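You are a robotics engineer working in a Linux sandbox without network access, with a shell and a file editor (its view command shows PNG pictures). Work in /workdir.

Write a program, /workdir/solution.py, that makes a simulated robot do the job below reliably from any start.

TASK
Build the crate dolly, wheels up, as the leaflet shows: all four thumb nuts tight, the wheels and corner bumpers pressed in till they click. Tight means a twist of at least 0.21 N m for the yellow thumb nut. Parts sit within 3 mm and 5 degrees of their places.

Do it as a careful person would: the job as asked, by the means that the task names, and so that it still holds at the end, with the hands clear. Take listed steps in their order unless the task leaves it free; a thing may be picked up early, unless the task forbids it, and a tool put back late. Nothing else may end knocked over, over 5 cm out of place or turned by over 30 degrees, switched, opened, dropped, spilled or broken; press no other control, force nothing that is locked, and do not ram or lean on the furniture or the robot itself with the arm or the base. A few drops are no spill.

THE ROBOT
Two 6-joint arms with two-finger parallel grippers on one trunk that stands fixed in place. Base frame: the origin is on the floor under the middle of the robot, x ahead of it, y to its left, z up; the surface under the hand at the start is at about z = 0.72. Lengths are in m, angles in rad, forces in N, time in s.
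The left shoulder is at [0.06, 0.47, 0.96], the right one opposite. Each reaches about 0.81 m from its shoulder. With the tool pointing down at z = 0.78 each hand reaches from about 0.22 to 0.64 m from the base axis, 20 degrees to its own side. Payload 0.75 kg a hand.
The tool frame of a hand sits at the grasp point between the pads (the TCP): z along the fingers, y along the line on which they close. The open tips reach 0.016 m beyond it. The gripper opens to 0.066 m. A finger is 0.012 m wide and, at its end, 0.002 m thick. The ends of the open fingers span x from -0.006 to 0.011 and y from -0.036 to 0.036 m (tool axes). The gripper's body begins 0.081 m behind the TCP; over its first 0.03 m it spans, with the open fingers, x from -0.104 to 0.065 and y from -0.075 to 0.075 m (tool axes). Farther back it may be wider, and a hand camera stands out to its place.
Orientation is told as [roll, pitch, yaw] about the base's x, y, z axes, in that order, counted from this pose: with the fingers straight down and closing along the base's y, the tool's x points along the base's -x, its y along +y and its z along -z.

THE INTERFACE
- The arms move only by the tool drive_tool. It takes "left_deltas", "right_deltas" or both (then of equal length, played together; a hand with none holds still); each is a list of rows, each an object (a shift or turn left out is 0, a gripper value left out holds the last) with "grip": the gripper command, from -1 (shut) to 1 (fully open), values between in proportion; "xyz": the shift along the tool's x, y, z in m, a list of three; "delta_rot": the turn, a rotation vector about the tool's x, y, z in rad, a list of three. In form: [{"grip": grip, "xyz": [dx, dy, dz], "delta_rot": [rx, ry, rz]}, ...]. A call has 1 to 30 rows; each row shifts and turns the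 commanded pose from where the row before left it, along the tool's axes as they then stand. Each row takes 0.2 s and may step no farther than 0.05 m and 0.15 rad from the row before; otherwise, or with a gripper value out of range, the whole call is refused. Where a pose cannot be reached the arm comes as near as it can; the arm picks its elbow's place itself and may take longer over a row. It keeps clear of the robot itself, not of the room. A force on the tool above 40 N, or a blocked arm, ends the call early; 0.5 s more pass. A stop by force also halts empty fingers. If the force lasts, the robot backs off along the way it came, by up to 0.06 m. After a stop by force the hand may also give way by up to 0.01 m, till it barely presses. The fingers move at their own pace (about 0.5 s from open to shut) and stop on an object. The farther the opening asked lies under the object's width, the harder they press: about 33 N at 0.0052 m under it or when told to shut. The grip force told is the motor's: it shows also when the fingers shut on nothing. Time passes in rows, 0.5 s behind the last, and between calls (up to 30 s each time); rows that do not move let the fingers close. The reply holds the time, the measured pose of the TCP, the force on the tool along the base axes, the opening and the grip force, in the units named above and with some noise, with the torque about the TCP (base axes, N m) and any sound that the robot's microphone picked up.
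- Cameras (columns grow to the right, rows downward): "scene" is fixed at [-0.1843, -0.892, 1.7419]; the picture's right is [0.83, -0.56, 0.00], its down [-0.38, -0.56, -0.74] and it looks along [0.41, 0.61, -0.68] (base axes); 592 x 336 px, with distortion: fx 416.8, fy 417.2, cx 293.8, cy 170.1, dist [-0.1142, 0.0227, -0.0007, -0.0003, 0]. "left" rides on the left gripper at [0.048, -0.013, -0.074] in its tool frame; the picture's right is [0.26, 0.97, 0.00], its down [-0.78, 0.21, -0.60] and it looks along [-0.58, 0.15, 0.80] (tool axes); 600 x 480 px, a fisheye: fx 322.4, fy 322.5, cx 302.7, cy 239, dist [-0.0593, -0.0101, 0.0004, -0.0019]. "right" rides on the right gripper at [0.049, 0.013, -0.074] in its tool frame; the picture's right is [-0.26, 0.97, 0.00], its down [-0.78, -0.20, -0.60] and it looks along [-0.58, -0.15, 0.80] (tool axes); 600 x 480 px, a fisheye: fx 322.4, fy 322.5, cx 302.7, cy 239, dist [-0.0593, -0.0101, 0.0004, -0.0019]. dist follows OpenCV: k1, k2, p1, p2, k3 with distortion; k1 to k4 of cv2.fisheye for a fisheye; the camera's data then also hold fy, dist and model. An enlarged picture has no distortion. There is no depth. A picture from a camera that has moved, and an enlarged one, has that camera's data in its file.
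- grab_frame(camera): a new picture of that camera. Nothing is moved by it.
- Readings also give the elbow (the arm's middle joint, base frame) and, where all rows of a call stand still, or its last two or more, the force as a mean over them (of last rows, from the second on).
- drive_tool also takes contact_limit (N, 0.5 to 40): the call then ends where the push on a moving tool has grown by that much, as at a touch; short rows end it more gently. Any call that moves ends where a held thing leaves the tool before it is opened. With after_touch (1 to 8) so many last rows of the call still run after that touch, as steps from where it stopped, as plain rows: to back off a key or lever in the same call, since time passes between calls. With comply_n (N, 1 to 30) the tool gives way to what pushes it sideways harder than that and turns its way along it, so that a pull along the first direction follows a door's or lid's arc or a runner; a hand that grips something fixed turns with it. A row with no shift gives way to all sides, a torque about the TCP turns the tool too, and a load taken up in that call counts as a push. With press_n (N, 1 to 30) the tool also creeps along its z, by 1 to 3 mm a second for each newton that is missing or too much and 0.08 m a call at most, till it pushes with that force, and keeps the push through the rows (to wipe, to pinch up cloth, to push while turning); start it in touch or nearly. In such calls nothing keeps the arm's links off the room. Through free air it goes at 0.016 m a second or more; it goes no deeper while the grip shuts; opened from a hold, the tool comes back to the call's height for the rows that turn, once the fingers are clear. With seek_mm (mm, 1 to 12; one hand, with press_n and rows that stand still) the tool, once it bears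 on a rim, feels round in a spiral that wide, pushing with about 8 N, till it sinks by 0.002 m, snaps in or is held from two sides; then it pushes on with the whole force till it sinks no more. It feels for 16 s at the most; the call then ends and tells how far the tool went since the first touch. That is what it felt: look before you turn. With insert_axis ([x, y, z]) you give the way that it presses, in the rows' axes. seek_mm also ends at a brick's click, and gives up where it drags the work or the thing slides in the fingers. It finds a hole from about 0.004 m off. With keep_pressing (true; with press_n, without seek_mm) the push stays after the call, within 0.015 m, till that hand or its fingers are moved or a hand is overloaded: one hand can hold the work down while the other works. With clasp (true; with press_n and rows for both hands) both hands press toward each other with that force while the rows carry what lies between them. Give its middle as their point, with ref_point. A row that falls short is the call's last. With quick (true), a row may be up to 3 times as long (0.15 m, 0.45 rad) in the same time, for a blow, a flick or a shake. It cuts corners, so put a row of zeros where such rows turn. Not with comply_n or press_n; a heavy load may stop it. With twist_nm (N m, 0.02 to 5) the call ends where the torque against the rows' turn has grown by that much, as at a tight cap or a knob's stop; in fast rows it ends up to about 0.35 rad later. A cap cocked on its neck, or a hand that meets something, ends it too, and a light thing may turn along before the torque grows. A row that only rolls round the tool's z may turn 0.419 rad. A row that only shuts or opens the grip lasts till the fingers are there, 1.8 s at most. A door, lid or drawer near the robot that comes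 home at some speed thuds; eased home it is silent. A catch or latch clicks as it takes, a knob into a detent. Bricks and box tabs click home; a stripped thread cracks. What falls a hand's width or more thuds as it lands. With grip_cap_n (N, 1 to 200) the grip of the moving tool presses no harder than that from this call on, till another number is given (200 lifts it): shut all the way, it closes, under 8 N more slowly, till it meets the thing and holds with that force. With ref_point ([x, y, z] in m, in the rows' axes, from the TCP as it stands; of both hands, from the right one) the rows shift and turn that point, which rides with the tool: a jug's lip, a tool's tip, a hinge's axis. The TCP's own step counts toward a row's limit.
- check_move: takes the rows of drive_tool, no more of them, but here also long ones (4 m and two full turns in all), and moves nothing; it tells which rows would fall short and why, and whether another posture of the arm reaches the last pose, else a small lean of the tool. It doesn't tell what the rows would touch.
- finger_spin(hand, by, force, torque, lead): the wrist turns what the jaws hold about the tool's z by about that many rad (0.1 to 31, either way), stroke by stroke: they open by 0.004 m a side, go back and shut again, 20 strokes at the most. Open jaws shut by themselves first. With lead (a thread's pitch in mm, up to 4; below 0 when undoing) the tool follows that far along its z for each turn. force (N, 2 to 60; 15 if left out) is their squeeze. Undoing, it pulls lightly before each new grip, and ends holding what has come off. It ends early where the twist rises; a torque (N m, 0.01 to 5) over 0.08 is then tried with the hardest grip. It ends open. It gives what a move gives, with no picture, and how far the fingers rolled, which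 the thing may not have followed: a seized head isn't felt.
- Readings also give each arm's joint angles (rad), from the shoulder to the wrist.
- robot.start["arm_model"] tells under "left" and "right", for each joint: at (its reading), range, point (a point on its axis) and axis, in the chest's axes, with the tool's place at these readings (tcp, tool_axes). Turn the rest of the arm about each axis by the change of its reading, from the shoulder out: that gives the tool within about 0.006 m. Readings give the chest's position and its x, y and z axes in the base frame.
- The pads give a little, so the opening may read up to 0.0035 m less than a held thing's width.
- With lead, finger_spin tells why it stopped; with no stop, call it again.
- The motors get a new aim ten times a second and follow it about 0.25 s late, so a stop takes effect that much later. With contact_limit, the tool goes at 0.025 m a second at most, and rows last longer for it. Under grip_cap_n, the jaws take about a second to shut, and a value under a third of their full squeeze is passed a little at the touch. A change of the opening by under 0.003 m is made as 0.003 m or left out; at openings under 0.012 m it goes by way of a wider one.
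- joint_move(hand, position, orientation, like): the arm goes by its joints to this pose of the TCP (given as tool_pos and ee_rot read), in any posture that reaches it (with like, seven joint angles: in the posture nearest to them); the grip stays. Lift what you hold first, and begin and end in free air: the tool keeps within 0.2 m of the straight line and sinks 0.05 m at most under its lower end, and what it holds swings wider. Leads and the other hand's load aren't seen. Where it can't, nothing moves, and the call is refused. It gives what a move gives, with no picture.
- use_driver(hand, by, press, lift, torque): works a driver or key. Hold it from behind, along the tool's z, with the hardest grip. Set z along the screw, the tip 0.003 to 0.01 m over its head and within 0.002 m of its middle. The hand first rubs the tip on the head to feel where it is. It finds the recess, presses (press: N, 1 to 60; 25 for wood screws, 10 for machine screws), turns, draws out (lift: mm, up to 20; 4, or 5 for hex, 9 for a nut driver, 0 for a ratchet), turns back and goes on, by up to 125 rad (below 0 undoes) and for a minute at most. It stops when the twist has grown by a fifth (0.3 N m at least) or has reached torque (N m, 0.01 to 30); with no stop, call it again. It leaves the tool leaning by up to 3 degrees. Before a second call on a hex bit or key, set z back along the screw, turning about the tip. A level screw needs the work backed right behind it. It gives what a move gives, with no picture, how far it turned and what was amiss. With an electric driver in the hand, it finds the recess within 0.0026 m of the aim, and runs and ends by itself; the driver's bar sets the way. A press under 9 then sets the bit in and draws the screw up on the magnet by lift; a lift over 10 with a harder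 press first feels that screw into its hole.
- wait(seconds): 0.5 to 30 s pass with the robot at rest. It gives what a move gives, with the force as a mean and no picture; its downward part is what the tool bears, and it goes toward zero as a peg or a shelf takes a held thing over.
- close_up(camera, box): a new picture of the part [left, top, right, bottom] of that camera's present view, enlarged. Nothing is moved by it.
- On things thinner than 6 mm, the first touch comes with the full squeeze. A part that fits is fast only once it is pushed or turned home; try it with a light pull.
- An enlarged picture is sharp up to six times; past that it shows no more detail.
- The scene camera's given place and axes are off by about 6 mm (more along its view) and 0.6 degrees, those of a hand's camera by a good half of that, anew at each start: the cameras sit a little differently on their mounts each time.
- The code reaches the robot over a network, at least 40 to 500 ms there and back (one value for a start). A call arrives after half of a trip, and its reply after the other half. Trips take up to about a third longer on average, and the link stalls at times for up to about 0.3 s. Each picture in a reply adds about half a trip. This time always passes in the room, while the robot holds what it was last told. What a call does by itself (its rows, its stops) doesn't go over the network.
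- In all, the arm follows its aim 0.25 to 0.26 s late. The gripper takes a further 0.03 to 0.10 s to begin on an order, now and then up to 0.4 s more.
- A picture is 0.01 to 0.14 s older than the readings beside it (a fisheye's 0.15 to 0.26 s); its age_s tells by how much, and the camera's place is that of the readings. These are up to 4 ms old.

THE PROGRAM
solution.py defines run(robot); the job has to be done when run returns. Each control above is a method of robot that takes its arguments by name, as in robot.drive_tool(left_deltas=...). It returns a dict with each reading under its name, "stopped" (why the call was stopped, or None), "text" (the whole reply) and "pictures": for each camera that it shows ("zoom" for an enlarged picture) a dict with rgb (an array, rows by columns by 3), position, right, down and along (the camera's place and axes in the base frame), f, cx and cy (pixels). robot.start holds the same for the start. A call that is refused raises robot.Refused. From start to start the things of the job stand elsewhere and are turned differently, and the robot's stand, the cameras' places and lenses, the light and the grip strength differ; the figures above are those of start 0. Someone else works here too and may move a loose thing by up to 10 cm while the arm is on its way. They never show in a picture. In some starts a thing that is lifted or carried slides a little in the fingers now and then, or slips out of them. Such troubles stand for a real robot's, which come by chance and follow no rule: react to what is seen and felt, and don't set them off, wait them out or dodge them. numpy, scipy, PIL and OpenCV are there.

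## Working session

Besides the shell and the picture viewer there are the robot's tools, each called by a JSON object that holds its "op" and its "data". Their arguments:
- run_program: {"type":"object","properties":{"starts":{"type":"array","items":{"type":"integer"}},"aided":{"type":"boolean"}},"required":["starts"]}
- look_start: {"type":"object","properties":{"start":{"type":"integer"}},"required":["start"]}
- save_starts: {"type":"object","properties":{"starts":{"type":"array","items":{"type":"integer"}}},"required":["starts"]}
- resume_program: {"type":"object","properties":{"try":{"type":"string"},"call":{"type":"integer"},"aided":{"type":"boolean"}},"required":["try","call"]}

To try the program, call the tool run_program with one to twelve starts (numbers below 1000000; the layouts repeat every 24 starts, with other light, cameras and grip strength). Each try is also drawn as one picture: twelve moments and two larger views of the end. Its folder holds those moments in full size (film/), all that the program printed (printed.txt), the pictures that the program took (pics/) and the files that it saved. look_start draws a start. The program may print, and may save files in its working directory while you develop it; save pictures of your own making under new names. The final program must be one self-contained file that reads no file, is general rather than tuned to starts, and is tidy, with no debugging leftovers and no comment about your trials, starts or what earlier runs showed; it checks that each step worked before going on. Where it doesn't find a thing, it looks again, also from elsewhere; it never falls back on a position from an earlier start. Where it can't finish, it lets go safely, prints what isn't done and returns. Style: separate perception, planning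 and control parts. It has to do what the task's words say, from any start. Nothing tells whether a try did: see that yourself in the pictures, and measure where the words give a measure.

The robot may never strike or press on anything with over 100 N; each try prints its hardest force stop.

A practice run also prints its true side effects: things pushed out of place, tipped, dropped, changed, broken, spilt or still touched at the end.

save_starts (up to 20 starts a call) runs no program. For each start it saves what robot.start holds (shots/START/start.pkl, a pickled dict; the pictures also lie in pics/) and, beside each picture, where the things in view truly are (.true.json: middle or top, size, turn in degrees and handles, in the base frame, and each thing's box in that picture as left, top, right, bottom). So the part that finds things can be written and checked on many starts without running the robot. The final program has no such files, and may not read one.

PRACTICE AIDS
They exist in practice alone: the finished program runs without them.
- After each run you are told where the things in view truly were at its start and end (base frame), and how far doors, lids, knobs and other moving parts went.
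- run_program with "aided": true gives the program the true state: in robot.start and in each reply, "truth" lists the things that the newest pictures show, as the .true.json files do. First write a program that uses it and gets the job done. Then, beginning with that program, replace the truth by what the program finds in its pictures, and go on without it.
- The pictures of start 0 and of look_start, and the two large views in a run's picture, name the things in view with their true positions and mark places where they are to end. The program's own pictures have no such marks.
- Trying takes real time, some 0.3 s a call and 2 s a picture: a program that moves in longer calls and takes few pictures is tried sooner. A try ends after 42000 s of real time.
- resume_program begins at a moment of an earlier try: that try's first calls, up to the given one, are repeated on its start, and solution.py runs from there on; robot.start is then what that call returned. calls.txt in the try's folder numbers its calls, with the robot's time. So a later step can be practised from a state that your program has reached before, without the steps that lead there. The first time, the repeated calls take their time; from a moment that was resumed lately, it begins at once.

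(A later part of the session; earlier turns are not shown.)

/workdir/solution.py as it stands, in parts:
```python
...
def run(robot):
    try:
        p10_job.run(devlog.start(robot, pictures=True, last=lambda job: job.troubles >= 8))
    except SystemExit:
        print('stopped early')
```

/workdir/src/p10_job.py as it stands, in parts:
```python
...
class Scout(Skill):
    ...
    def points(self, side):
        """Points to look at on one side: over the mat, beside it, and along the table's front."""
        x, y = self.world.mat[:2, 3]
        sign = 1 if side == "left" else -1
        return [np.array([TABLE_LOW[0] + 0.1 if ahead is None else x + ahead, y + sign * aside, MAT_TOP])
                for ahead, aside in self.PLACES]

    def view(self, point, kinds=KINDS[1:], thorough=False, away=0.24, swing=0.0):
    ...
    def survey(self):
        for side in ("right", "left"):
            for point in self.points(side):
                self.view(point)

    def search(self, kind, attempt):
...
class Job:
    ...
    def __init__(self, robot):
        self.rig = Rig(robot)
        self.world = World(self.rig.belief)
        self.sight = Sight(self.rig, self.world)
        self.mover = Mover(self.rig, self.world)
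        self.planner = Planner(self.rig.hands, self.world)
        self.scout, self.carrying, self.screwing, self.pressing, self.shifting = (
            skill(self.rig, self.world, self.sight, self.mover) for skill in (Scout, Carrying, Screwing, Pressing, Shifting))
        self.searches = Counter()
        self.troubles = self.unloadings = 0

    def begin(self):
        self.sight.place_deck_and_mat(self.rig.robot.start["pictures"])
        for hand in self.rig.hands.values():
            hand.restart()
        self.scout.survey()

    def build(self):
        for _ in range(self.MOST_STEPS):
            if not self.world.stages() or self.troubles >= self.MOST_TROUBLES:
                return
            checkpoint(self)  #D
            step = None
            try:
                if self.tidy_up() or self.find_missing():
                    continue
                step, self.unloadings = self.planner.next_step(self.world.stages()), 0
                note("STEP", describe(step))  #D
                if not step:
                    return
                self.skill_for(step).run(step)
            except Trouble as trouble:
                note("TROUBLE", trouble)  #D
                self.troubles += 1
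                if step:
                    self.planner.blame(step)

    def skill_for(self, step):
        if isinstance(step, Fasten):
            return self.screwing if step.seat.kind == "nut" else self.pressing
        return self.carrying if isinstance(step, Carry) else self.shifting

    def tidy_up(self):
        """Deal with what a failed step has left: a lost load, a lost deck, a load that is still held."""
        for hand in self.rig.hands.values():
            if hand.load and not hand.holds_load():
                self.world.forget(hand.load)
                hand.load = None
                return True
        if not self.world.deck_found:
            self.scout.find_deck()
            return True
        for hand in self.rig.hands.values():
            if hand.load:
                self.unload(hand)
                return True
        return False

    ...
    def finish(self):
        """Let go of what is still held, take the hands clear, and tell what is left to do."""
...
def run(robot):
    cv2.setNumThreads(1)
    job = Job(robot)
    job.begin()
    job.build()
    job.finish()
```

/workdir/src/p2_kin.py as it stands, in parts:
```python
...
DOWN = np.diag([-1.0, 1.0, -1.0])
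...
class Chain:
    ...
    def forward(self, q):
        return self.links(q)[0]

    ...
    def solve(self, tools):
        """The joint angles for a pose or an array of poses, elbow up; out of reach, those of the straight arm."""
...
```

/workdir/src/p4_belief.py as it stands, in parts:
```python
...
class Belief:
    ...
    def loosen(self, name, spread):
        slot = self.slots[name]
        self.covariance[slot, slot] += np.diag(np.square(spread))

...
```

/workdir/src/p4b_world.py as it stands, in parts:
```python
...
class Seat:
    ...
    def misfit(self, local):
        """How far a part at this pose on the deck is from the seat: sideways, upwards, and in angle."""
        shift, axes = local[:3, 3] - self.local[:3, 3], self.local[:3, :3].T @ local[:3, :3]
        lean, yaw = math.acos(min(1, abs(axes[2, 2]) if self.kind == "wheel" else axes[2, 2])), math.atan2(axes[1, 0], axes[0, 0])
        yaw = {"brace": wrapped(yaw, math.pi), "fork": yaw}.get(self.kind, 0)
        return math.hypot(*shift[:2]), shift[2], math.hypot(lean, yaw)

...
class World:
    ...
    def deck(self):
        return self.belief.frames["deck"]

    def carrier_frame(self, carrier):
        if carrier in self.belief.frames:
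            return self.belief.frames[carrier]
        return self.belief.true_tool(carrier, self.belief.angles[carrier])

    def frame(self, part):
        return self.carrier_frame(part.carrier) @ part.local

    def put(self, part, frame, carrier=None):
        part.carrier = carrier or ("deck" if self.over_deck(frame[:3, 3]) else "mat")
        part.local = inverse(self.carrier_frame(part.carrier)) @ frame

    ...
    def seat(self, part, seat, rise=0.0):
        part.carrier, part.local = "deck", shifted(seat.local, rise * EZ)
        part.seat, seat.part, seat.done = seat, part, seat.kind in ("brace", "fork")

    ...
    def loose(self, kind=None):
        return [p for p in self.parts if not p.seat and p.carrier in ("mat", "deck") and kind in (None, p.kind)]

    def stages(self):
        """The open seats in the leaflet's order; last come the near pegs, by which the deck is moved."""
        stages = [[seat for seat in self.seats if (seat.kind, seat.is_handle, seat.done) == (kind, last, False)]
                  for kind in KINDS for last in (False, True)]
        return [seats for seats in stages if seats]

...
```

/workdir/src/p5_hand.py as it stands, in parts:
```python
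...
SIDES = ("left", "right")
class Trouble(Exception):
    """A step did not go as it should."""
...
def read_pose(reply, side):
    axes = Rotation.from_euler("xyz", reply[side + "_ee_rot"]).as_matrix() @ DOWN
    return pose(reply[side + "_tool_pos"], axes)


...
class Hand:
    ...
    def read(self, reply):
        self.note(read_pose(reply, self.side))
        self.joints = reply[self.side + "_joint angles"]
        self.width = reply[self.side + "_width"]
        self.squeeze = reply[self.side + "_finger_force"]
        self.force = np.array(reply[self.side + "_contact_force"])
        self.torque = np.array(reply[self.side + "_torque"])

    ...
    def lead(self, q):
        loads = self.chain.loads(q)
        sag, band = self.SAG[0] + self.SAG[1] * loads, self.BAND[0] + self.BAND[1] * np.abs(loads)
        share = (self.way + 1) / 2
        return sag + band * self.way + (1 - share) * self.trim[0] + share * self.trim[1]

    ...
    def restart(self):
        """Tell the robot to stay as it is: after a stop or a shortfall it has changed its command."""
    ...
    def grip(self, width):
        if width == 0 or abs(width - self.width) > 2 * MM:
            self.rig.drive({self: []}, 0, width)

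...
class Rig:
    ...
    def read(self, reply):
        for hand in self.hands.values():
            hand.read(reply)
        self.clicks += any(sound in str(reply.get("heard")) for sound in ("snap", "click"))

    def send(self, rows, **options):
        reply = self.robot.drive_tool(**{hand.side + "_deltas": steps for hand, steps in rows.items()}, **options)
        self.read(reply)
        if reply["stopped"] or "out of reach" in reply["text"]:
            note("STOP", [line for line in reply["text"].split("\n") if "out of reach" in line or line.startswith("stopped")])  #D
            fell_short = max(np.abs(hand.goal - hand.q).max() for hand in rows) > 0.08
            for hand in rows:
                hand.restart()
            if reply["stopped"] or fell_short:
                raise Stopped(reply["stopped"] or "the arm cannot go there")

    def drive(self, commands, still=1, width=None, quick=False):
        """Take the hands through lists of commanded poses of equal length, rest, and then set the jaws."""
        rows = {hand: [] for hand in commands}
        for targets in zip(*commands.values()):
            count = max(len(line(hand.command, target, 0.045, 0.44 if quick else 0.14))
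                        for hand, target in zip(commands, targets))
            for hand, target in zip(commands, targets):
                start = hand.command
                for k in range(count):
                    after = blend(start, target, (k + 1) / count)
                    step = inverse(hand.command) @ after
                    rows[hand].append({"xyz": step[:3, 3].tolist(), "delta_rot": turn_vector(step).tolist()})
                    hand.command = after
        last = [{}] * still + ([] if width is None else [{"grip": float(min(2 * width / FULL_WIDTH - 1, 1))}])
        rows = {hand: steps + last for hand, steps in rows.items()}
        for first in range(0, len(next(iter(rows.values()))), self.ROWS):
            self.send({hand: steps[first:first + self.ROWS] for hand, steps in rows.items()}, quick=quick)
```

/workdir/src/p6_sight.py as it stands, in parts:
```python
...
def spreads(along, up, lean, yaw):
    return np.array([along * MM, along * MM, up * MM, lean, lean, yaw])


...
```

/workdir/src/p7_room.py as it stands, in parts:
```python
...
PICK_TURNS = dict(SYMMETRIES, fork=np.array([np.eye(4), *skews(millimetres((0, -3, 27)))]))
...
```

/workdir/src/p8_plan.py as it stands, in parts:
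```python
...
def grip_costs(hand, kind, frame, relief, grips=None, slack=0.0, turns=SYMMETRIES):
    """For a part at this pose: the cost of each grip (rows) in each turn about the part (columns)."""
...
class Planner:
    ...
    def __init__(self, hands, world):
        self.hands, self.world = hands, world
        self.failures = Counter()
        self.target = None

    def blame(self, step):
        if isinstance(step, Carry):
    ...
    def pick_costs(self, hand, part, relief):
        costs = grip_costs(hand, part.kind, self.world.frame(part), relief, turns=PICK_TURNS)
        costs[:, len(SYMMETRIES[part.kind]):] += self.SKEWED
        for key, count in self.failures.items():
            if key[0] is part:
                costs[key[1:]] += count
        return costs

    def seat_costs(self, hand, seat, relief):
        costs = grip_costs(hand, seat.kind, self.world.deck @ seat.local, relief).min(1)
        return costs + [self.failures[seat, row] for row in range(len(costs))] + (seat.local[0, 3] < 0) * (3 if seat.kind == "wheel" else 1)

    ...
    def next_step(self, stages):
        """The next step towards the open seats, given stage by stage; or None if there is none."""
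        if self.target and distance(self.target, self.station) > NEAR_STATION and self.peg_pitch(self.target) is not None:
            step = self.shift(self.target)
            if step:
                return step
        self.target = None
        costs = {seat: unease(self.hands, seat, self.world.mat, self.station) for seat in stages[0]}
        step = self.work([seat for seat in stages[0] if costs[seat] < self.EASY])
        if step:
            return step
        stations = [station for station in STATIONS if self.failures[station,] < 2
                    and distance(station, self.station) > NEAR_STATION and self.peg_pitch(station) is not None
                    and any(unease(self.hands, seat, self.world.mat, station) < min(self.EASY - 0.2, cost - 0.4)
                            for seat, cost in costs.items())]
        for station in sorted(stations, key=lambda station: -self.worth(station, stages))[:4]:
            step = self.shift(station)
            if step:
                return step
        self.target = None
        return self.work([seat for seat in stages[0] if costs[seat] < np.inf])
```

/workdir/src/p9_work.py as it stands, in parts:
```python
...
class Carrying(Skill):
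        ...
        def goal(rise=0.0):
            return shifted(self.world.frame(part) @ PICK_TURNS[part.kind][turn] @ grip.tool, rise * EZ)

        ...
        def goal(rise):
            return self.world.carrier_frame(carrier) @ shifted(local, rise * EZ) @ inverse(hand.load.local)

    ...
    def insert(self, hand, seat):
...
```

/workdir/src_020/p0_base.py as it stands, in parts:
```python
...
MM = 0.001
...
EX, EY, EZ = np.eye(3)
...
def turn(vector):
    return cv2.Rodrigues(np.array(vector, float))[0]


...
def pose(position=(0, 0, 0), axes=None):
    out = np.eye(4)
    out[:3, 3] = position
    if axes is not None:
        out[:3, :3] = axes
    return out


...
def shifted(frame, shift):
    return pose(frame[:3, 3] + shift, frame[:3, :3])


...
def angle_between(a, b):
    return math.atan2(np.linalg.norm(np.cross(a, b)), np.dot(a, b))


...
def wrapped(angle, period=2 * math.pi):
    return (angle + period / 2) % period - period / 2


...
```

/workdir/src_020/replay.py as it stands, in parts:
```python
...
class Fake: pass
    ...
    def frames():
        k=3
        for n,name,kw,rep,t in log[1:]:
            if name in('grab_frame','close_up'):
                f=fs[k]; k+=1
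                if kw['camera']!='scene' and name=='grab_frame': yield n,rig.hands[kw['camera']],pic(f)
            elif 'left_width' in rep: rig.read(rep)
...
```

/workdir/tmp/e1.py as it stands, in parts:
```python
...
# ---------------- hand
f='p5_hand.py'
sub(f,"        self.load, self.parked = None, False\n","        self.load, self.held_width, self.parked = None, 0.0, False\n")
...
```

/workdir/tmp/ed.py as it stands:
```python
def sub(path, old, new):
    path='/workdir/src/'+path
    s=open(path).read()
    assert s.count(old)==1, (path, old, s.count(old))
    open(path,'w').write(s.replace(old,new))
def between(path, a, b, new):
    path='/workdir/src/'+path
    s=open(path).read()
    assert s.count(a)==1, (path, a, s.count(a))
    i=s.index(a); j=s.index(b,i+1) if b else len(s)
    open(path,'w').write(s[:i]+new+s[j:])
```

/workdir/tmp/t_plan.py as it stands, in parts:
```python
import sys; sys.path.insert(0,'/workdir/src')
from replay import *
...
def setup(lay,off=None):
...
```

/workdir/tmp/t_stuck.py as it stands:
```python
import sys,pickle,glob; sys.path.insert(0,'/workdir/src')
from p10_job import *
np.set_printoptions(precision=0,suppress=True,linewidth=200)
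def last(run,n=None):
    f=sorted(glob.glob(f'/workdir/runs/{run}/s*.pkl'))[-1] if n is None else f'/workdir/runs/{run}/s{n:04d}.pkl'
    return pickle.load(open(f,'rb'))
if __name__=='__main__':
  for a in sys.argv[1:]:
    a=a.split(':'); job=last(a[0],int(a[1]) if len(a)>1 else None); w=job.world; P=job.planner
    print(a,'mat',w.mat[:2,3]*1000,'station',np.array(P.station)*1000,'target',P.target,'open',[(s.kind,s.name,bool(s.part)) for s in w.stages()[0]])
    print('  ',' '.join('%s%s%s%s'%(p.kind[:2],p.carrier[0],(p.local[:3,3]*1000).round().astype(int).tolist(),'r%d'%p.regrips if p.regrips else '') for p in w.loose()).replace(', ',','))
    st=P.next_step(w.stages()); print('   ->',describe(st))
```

```bash
cd /workdir/tmp; cat > e3.py <<'E'
from ed import *
f='p5_hand.py'
sub(f,"""        reply = self.robot.drive_tool(**{hand.side + "_deltas": steps for hand, steps in rows.items()}, **options)
        self.read(reply)
""","""        try:
            reply = self.robot.drive_tool(**{hand.side + "_deltas": steps for hand, steps in rows.items()}, **options)
        except self.robot.Refused as refusal:
            for hand in rows:
                hand.restart()
            raise Trouble(f"the move was refused: {refusal}")
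        self.read(reply)
""")
E
python3 e3.py; cat > t_fake.py <<'E'
"""smoke test of the control code with an ideal arm and no pictures"""
import sys; sys.path.insert(0,'/workdir/src')
import t_plan, devlog
from t_plan import *
from p10_job import *
import p10_job
class Refused(Exception): pass
class Robot:
    Refused=Refused
    def __init__(s,start):
        s.start=start; s.cmd={k:read_pose(start,k) for k in SIDES}; s.w={k:.066 for k in SIDES}; s._n=0; s._time=0; s.heard=None; s.spun={}; s.tw=0
    def reply(s):
        r=dict(s.start,stopped=None,text='',heard=s.heard,time=s._time); s.heard=None; s._n+=1
        for k in SIDES:
            h=s.job.rig.hands[k]; T=h.chain.forward(h.chain.solve(s.cmd[k])-h.lead(h.goal)) if s.moved.get(k) else h.chain.forward(h.q)
            r[k+'_tool_pos']=T[:3,3]; r[k+'_ee_rot']=Rotation.from_matrix(T[:3,:3]@DOWN).as_euler('xyz'); r[k+'_width']=s.w[k]; r[k+'_finger_force']=33.
            r[k+'_torque']=-s.tw*T[:3,2]; r[k+'_contact_force']=[0,0,0]
        return r
    def joint_move(s,hand,position,orientation,like):
        s.cmd[hand]=pose(position,Rotation.from_euler('xyz',orientation).as_matrix()@DOWN); s.moved={hand:1}; return s.reply()
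    def drive_tool(s,quick=False,**kw):
        s.moved={}; st=s.step
        for k in SIDES:
            rows=kw.get(k+'_deltas')
            if not rows: continue
            assert 1<=len(rows)<=30; s.moved[k]=1
            for row in rows:
                x,r=np.array(row.get('xyz',[0,0,0.])),np.array(row.get('delta_rot',[0,0,0.]))
                assert np.linalg.norm(x)<=.05 and np.linalg.norm(r)<=(.45 if quick else .15),row
                s.cmd[k]=s.cmd[k]@pose(x,turn(r))
                if isinstance(st,Fasten) and st.seat.kind=='nut' and s.w[k]<.03:
                    s.spun[st.seat]=s.spun.get(st.seat,0)+r[2]; s.tw=max(0,s.spun[st.seat]-37.7)*.75
                if 'grip' in row:
                    assert -1<=row['grip']<=1; s.w[k]=(row['grip']+1)/2*.066; s.tw=0
                    if row['grip']==-1: s.w[k]=st.grip.width-.001 if isinstance(st,Carry) else .011 if isinstance(st,Shift) else .0285 if st.seat.kind=='nut' else 0
        s._time+=.2*len(rows or kw.get('left_deltas'))+.8
        if sys._getframe(4).f_locals.get('force',0).__class__ is int and sys._getframe(4).f_locals.get('force',0)>20: s.heard='snap'
        return s.reply()
def go(lay):
    rig,w=setup(lay); R=Robot(rig.robot.start); job=Job(R); R.job=job; R.step=None
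    job.rig.belief.frames.update(rig.belief.frames); job.world.parts=w.parts
    for n in('mat','deck'): job.rig.belief.loosen(n,spreads(1,1,.001,.001))
    S=job.sight; S.look=S.look_at_deck=lambda hand:(setattr(R,'_n',R._n+1),setattr(R,'_time',R._time+.5)); S.locate=lambda *a:True; S.locate_load=lambda *a:True
    def refit(view,part,spread,frame=None):
        if part.kind=='nut': frame=job.world.deck@shifted(part.seat.local,max(0,7.5-R.spun.get(part.seat,0)/6.283*1.25)*MM*EZ)
        return frame,.6
    S.refit=refit; job.find_missing=lambda:False
    old=job.skill_for
    def sf(step): R.step=step; return old(step)
    job.skill_for=sf; p10_job.checkpoint=lambda j:None
    devlog.S.f=open('fake.txt','w'); devlog.S.robot=R
    for h in job.rig.hands.values(): h.restart()
    job.build(); job.finish(); print(lay,'calls',R._n,'time %.0f'%R._time,'troubles',job.troubles)
for a in sys.argv[1:]: go(int(a))
E
python3 t_fake.py 0 3; grep -E "TROUBLE" fake.txt | head; grep -E "turn|free|hooked" fake.txt | sed -n '1,6p;40,62p' | cut -c1-140
```

```text
62   hooked [ 0.   0.4 11. ] [ 0.4 11.   0. ] [0 0 0]
85   hooked [ 0.   0.4 11. ] [ 0.4 11.   0. ] [0 0 0]
107   hooked [ 0.   0.4 11. ] [ 0.4 11.   0. ] [0 0 0]
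130   hooked [ 0.   0.4 11. ] [ 0.4 11.   0. ] [0 0 0]
162   free 2.70 [ 0.7 -0.8  3.  -3.4 -3.1 -0.1] [0 0 0] 0.00
169   free 2.70 [ 0.7 -0.8  3.  -3.4 -3.1 -0.1] [0 0 0] 0.00
233   turn 0.08 lag 0 twist 0.00 [0 0 0] 28.50 [ 3.2 -3.8 11.1]
234   turn 0.38 lag 0 twist 0.00 [0 0 0] 28.50 [ 3.3 -3.8 11.1]
235   turn 0.68 lag 0 twist 0.00 [0 0 0] 28.50 [ 3.4 -3.7 11.1]
236   turn 0.98 lag 0 twist 0.00 [0 0 0] 28.50 [ 3.5 -3.7 11.1]
237   turn 1.28 lag 0 twist 0.00 [0 0 0] 28.50 [ 3.6 -3.7 11. ]
238   turn 1.58 lag 0 twist 0.00 [0 0 0] 28.50 [ 3.7 -3.8 11. ]
239   turn 1.88 lag 0 twist 0.00 [0 0 0] 28.50 [ 3.7 -3.8 10.9]
240   turn 2.18 lag 0 twist 0.00 [0 0 0] 28.50 [ 3.7 -3.9 10.9]
241   turn 2.48 lag 0 twist 0.00 [0 0 0] 28.50 [ 3.7 -4.  10.9]
242   turn 2.70 lag 0 twist 0.06 [0 0 0] 28.50 [ 3.6 -4.1 10.8]
249   turn -2.62 lag -0 twist 0.12 [0 0 0] 28.50 [ 3.3 -4.3 10.8]
250   turn -2.32 lag -0 twist 0.34 [0 0 0] 28.50 [ 3.2 -4.4 10.9]
251   turned -0.00
252   turn -2.24 lag -0 twist 0.40 [0 0 0] 28.50 [ 3.2 -4.4 10.9]
253   turned -0.00
254   turn -2.16 lag -0 twist 0.46 [0 0 0] 28.50 [ 3.2 -4.4 10.9]
255   turned -0.00
256   turn -2.08 lag -0 twist 0.52 [0 0 0] 28.50 [ 3.2 -4.4 10.9]
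257   turned -0.00
286   free 2.70 [ 0.7  0.8  2.7  3.1 -2.8 -0.1] [0 0 0] 0.00
293   free 2.70 [ 0.7  0.8  2.7  3.1 -2.8 -0.1] [0 0 0] 0.00
300   free 2.70 [ 0.7  0.8  2.7  3.1 -2.8 -0.1] [0 0 0] 0.00
307   free 2.70 [ 0.7  0.8  2.7  3.1 -2.8 -0.1] [0 0 0] 0.00Traceback (most recent call last):
  File "/workdir/tmp/t_fake.py", line 54, in <module>
    for a in sys.argv[1:]: go(int(a))
                           ~~^^^^^^^^
  File "/workdir/tmp/t_fake.py", line 53, in go
    job.build(); job.finish(); print(lay,'calls',R._n,'time %.0f'%R._time,'troubles',job.troubles)
    ~~~~~~~~~^^
  File "/workdir/src/p10_job.py", line 96, in build
    self.skill_for(step).run(step)
    ~~~~~~~~~~~~~~~~~~~~~~~~^^^^^^
  File "/workdir/src/p9_work.py", line 82, in run
    self.insert(step.hand, step.seat)
    ~~~~~~~~~~~^^^^^^^^^^^^^^^^^^^^^^
  File "/workdir/src/p9_work.py", line 155, in insert
    goal, clicks = self.approach(hand, "deck", seat.local, entry), self.rig.clicks
                   ~~~~~~~~~~~~~^^^^^^^^^^^^^^^^^^^^^^^^^^^^^^^^^
  File "/workdir/src/p9_work.py", line 145, in approach
    self.mover.hover(hand, goal(HOVER))
    ~~~~~~~~~~~~~~~~^^^^^^^^^^^^^^^^^^^
  File "/workdir/src/p9_work.py", line 45, in hover
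    self.travel(hand, goal)
    ~~~~~~~~~~~^^^^^^^^^^^^
  File "/workdir/src/p9_work.py", line 40, in travel
    self.go(hand, goal)
    ~~~~~~~^^^^^^^^^^^^
  File "/workdir/src/p9_work.py", line 34, in go
    note("go", hand.side, len(tools), goal[:3, 3] * 1000, "lean %.0f" % (math.acos(-goal[2, 2]) / DEG), "q", hand.q * 10, "miss", hand.miss(goal) * 1000)  #D
                                                                         ~~~~~~~~~^^^^^^^^^^^^^
ValueError: math domain error
```

```bash
cd /workdir/tmp; python3 - <<'E'
from ed import *
sub('p9_work.py','(math.acos(-goal[2, 2]) / DEG)','(angle_between(goal[:3, 2], -EZ) / DEG)')
E
python3 t_fake.py 0 3 10; grep -E "TROUBLE" fake.txt | head; grep -n "acos\|asin" ../src/p*.py | cut -c1-150
```

```text
The dolly is built.
0 calls 947 time 1553 troubles 0
Not done: far brace, far left fork, far left nut, far left wheel, far left bumper, far right fork, far right nut, far right wheel, far right bumper, near left fork, near left nut, near left wheel, near left bumper, near right fork, near right nut, near right wheel, near right bumper
3 calls 85 time 147 troubles 0
Not done: far brace, far left fork, far left nut, far left wheel, far left bumper, far right fork, far right nut, far right wheel, far right bumper, near left fork, near left nut, near left wheel, near left bumper, near right fork, near right nut, near right wheel, near right bumper
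10 calls 69 time 123 troubles 0
../src/p4b_world.py:32:        lean, yaw = math.acos(min(1, abs(axes[2, 2]) if self.kind == "wheel" else axes[2, 2])), math.atan2(axes[1, 0], axes[0, 
../src/p8_plan.py:154:    return tool_pose(yaw, -math.asin(TIP_MIDDLE / (Chain.HAND + TIP)) / DEG, (0, 0, 5.5 * MM))
```

```bash
cd /workdir/tmp; python3 - <<'E'
from ed import *
between('p4b_world.py',"        lean, yaw = math.acos","        return math.hypot(*shift",'''        lean, yaw = angle_between(axes[:, 2], EZ), math.atan2(axes[1, 0], axes[0, 0])
        lean = min(lean, math.pi - lean) if self.kind == "wheel" else lean
        yaw = {"brace": wrapped(yaw, math.pi), "fork": yaw}.get(self.kind, 0)
''')
s=open('t_fake.py').read()
s=s.replace("S.locate=lambda *a:True;","S.locate=lambda v,p,w:(w==3 and job.world.put(p,job.world.carrier_frame(R.step.spot.carrier)@R.step.spot.local),True)[1];")
open('t_fake.py','w').write(s)
E
python3 t_fake.py 3 10; grep -E "TROUBLE" fake.txt | head
```

```text
The dolly is built.
3 calls 986 time 1620 troubles 0
The dolly is built.
10 calls 996 time 1680 troubles 0
```

```bash
cd /workdir/tmp; cat > e4.py <<'E'
from ed import *
f='p8_plan.py'
sub(f,"        self.target = None\n\n    def blame","        self.target, self.slack = None, 0.0\n\n    def blame")
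sub(f,"relief, turns=PICK_TURNS)","relief, slack=self.slack, turns=PICK_TURNS)")
sub(f,"grip_costs(hand, seat.kind, self.world.deck @ seat.local, relief).min(1)","grip_costs(hand, seat.kind, self.world.deck @ seat.local, relief, slack=self.slack).min(1)")
f='p10_job.py'
sub(f,"""                if not step:
                    return
                self.skill_for(step).run(step)
            except Trouble as trouble:
""","""                if step:
                    self.skill_for(step).run(step)
                    self.planner.slack *= not getattr(step, "seat", None)
                elif not self.reconsider():
                    return
            except (Trouble, np.linalg.LinAlgError) as trouble:
""")
sub(f,"    def tidy_up(self):",'''    def reconsider(self):
        """With no step in sight: look anew at the parts that are needed, and allow grips with less room."""
        self.planner.slack += 1 * MM
        self.planner.failures.clear()
        for part in self.world.loose():
            part.regrips, part.score = 0, 0.8 * part.score
        for part in self.world.loose(self.world.stages()[0][0].kind):
            self.scout.view(np.r_[self.world.frame(part)[:2, 3], MAT_TOP], [part.kind], True, 0.2)
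        return self.planner.slack < 3.5 * MM

    def tidy_up(self):''')
sub(f,"""    job.begin()
    job.build()
    job.finish()""","""    try:
        job.begin()
        job.build()
    finally:
        job.finish()""")
sub(f,"""            for point in self.points(side):
                self.view(point)""","""            for point in self.points(side):
                with suppress(Trouble):
                    self.view(point)""")
E
python3 e4.py; python3 t_fake.py 3; cd ..; sed -i 's/job.troubles >= 8/job.troubles >= 10/' solution.py; cat solution.py; rm -rf src_021; cp -r src src_021
```

```text
The dolly is built.
3 calls 986 time 1620 troubles 0
import sys
sys.path.insert(0, '/workdir/src')
import devlog, p10_job
def run(robot):
    try:
        p10_job.run(devlog.start(robot, pictures=True, last=lambda job: job.troubles >= 10))
    except SystemExit:
        print('stopped early')
```

```bash
cd /workdir; df -h . | tail -1; du -sh runs
```

```text
/dev/vda        252G  3.5G   78G   5% /
2.0G	runs
```

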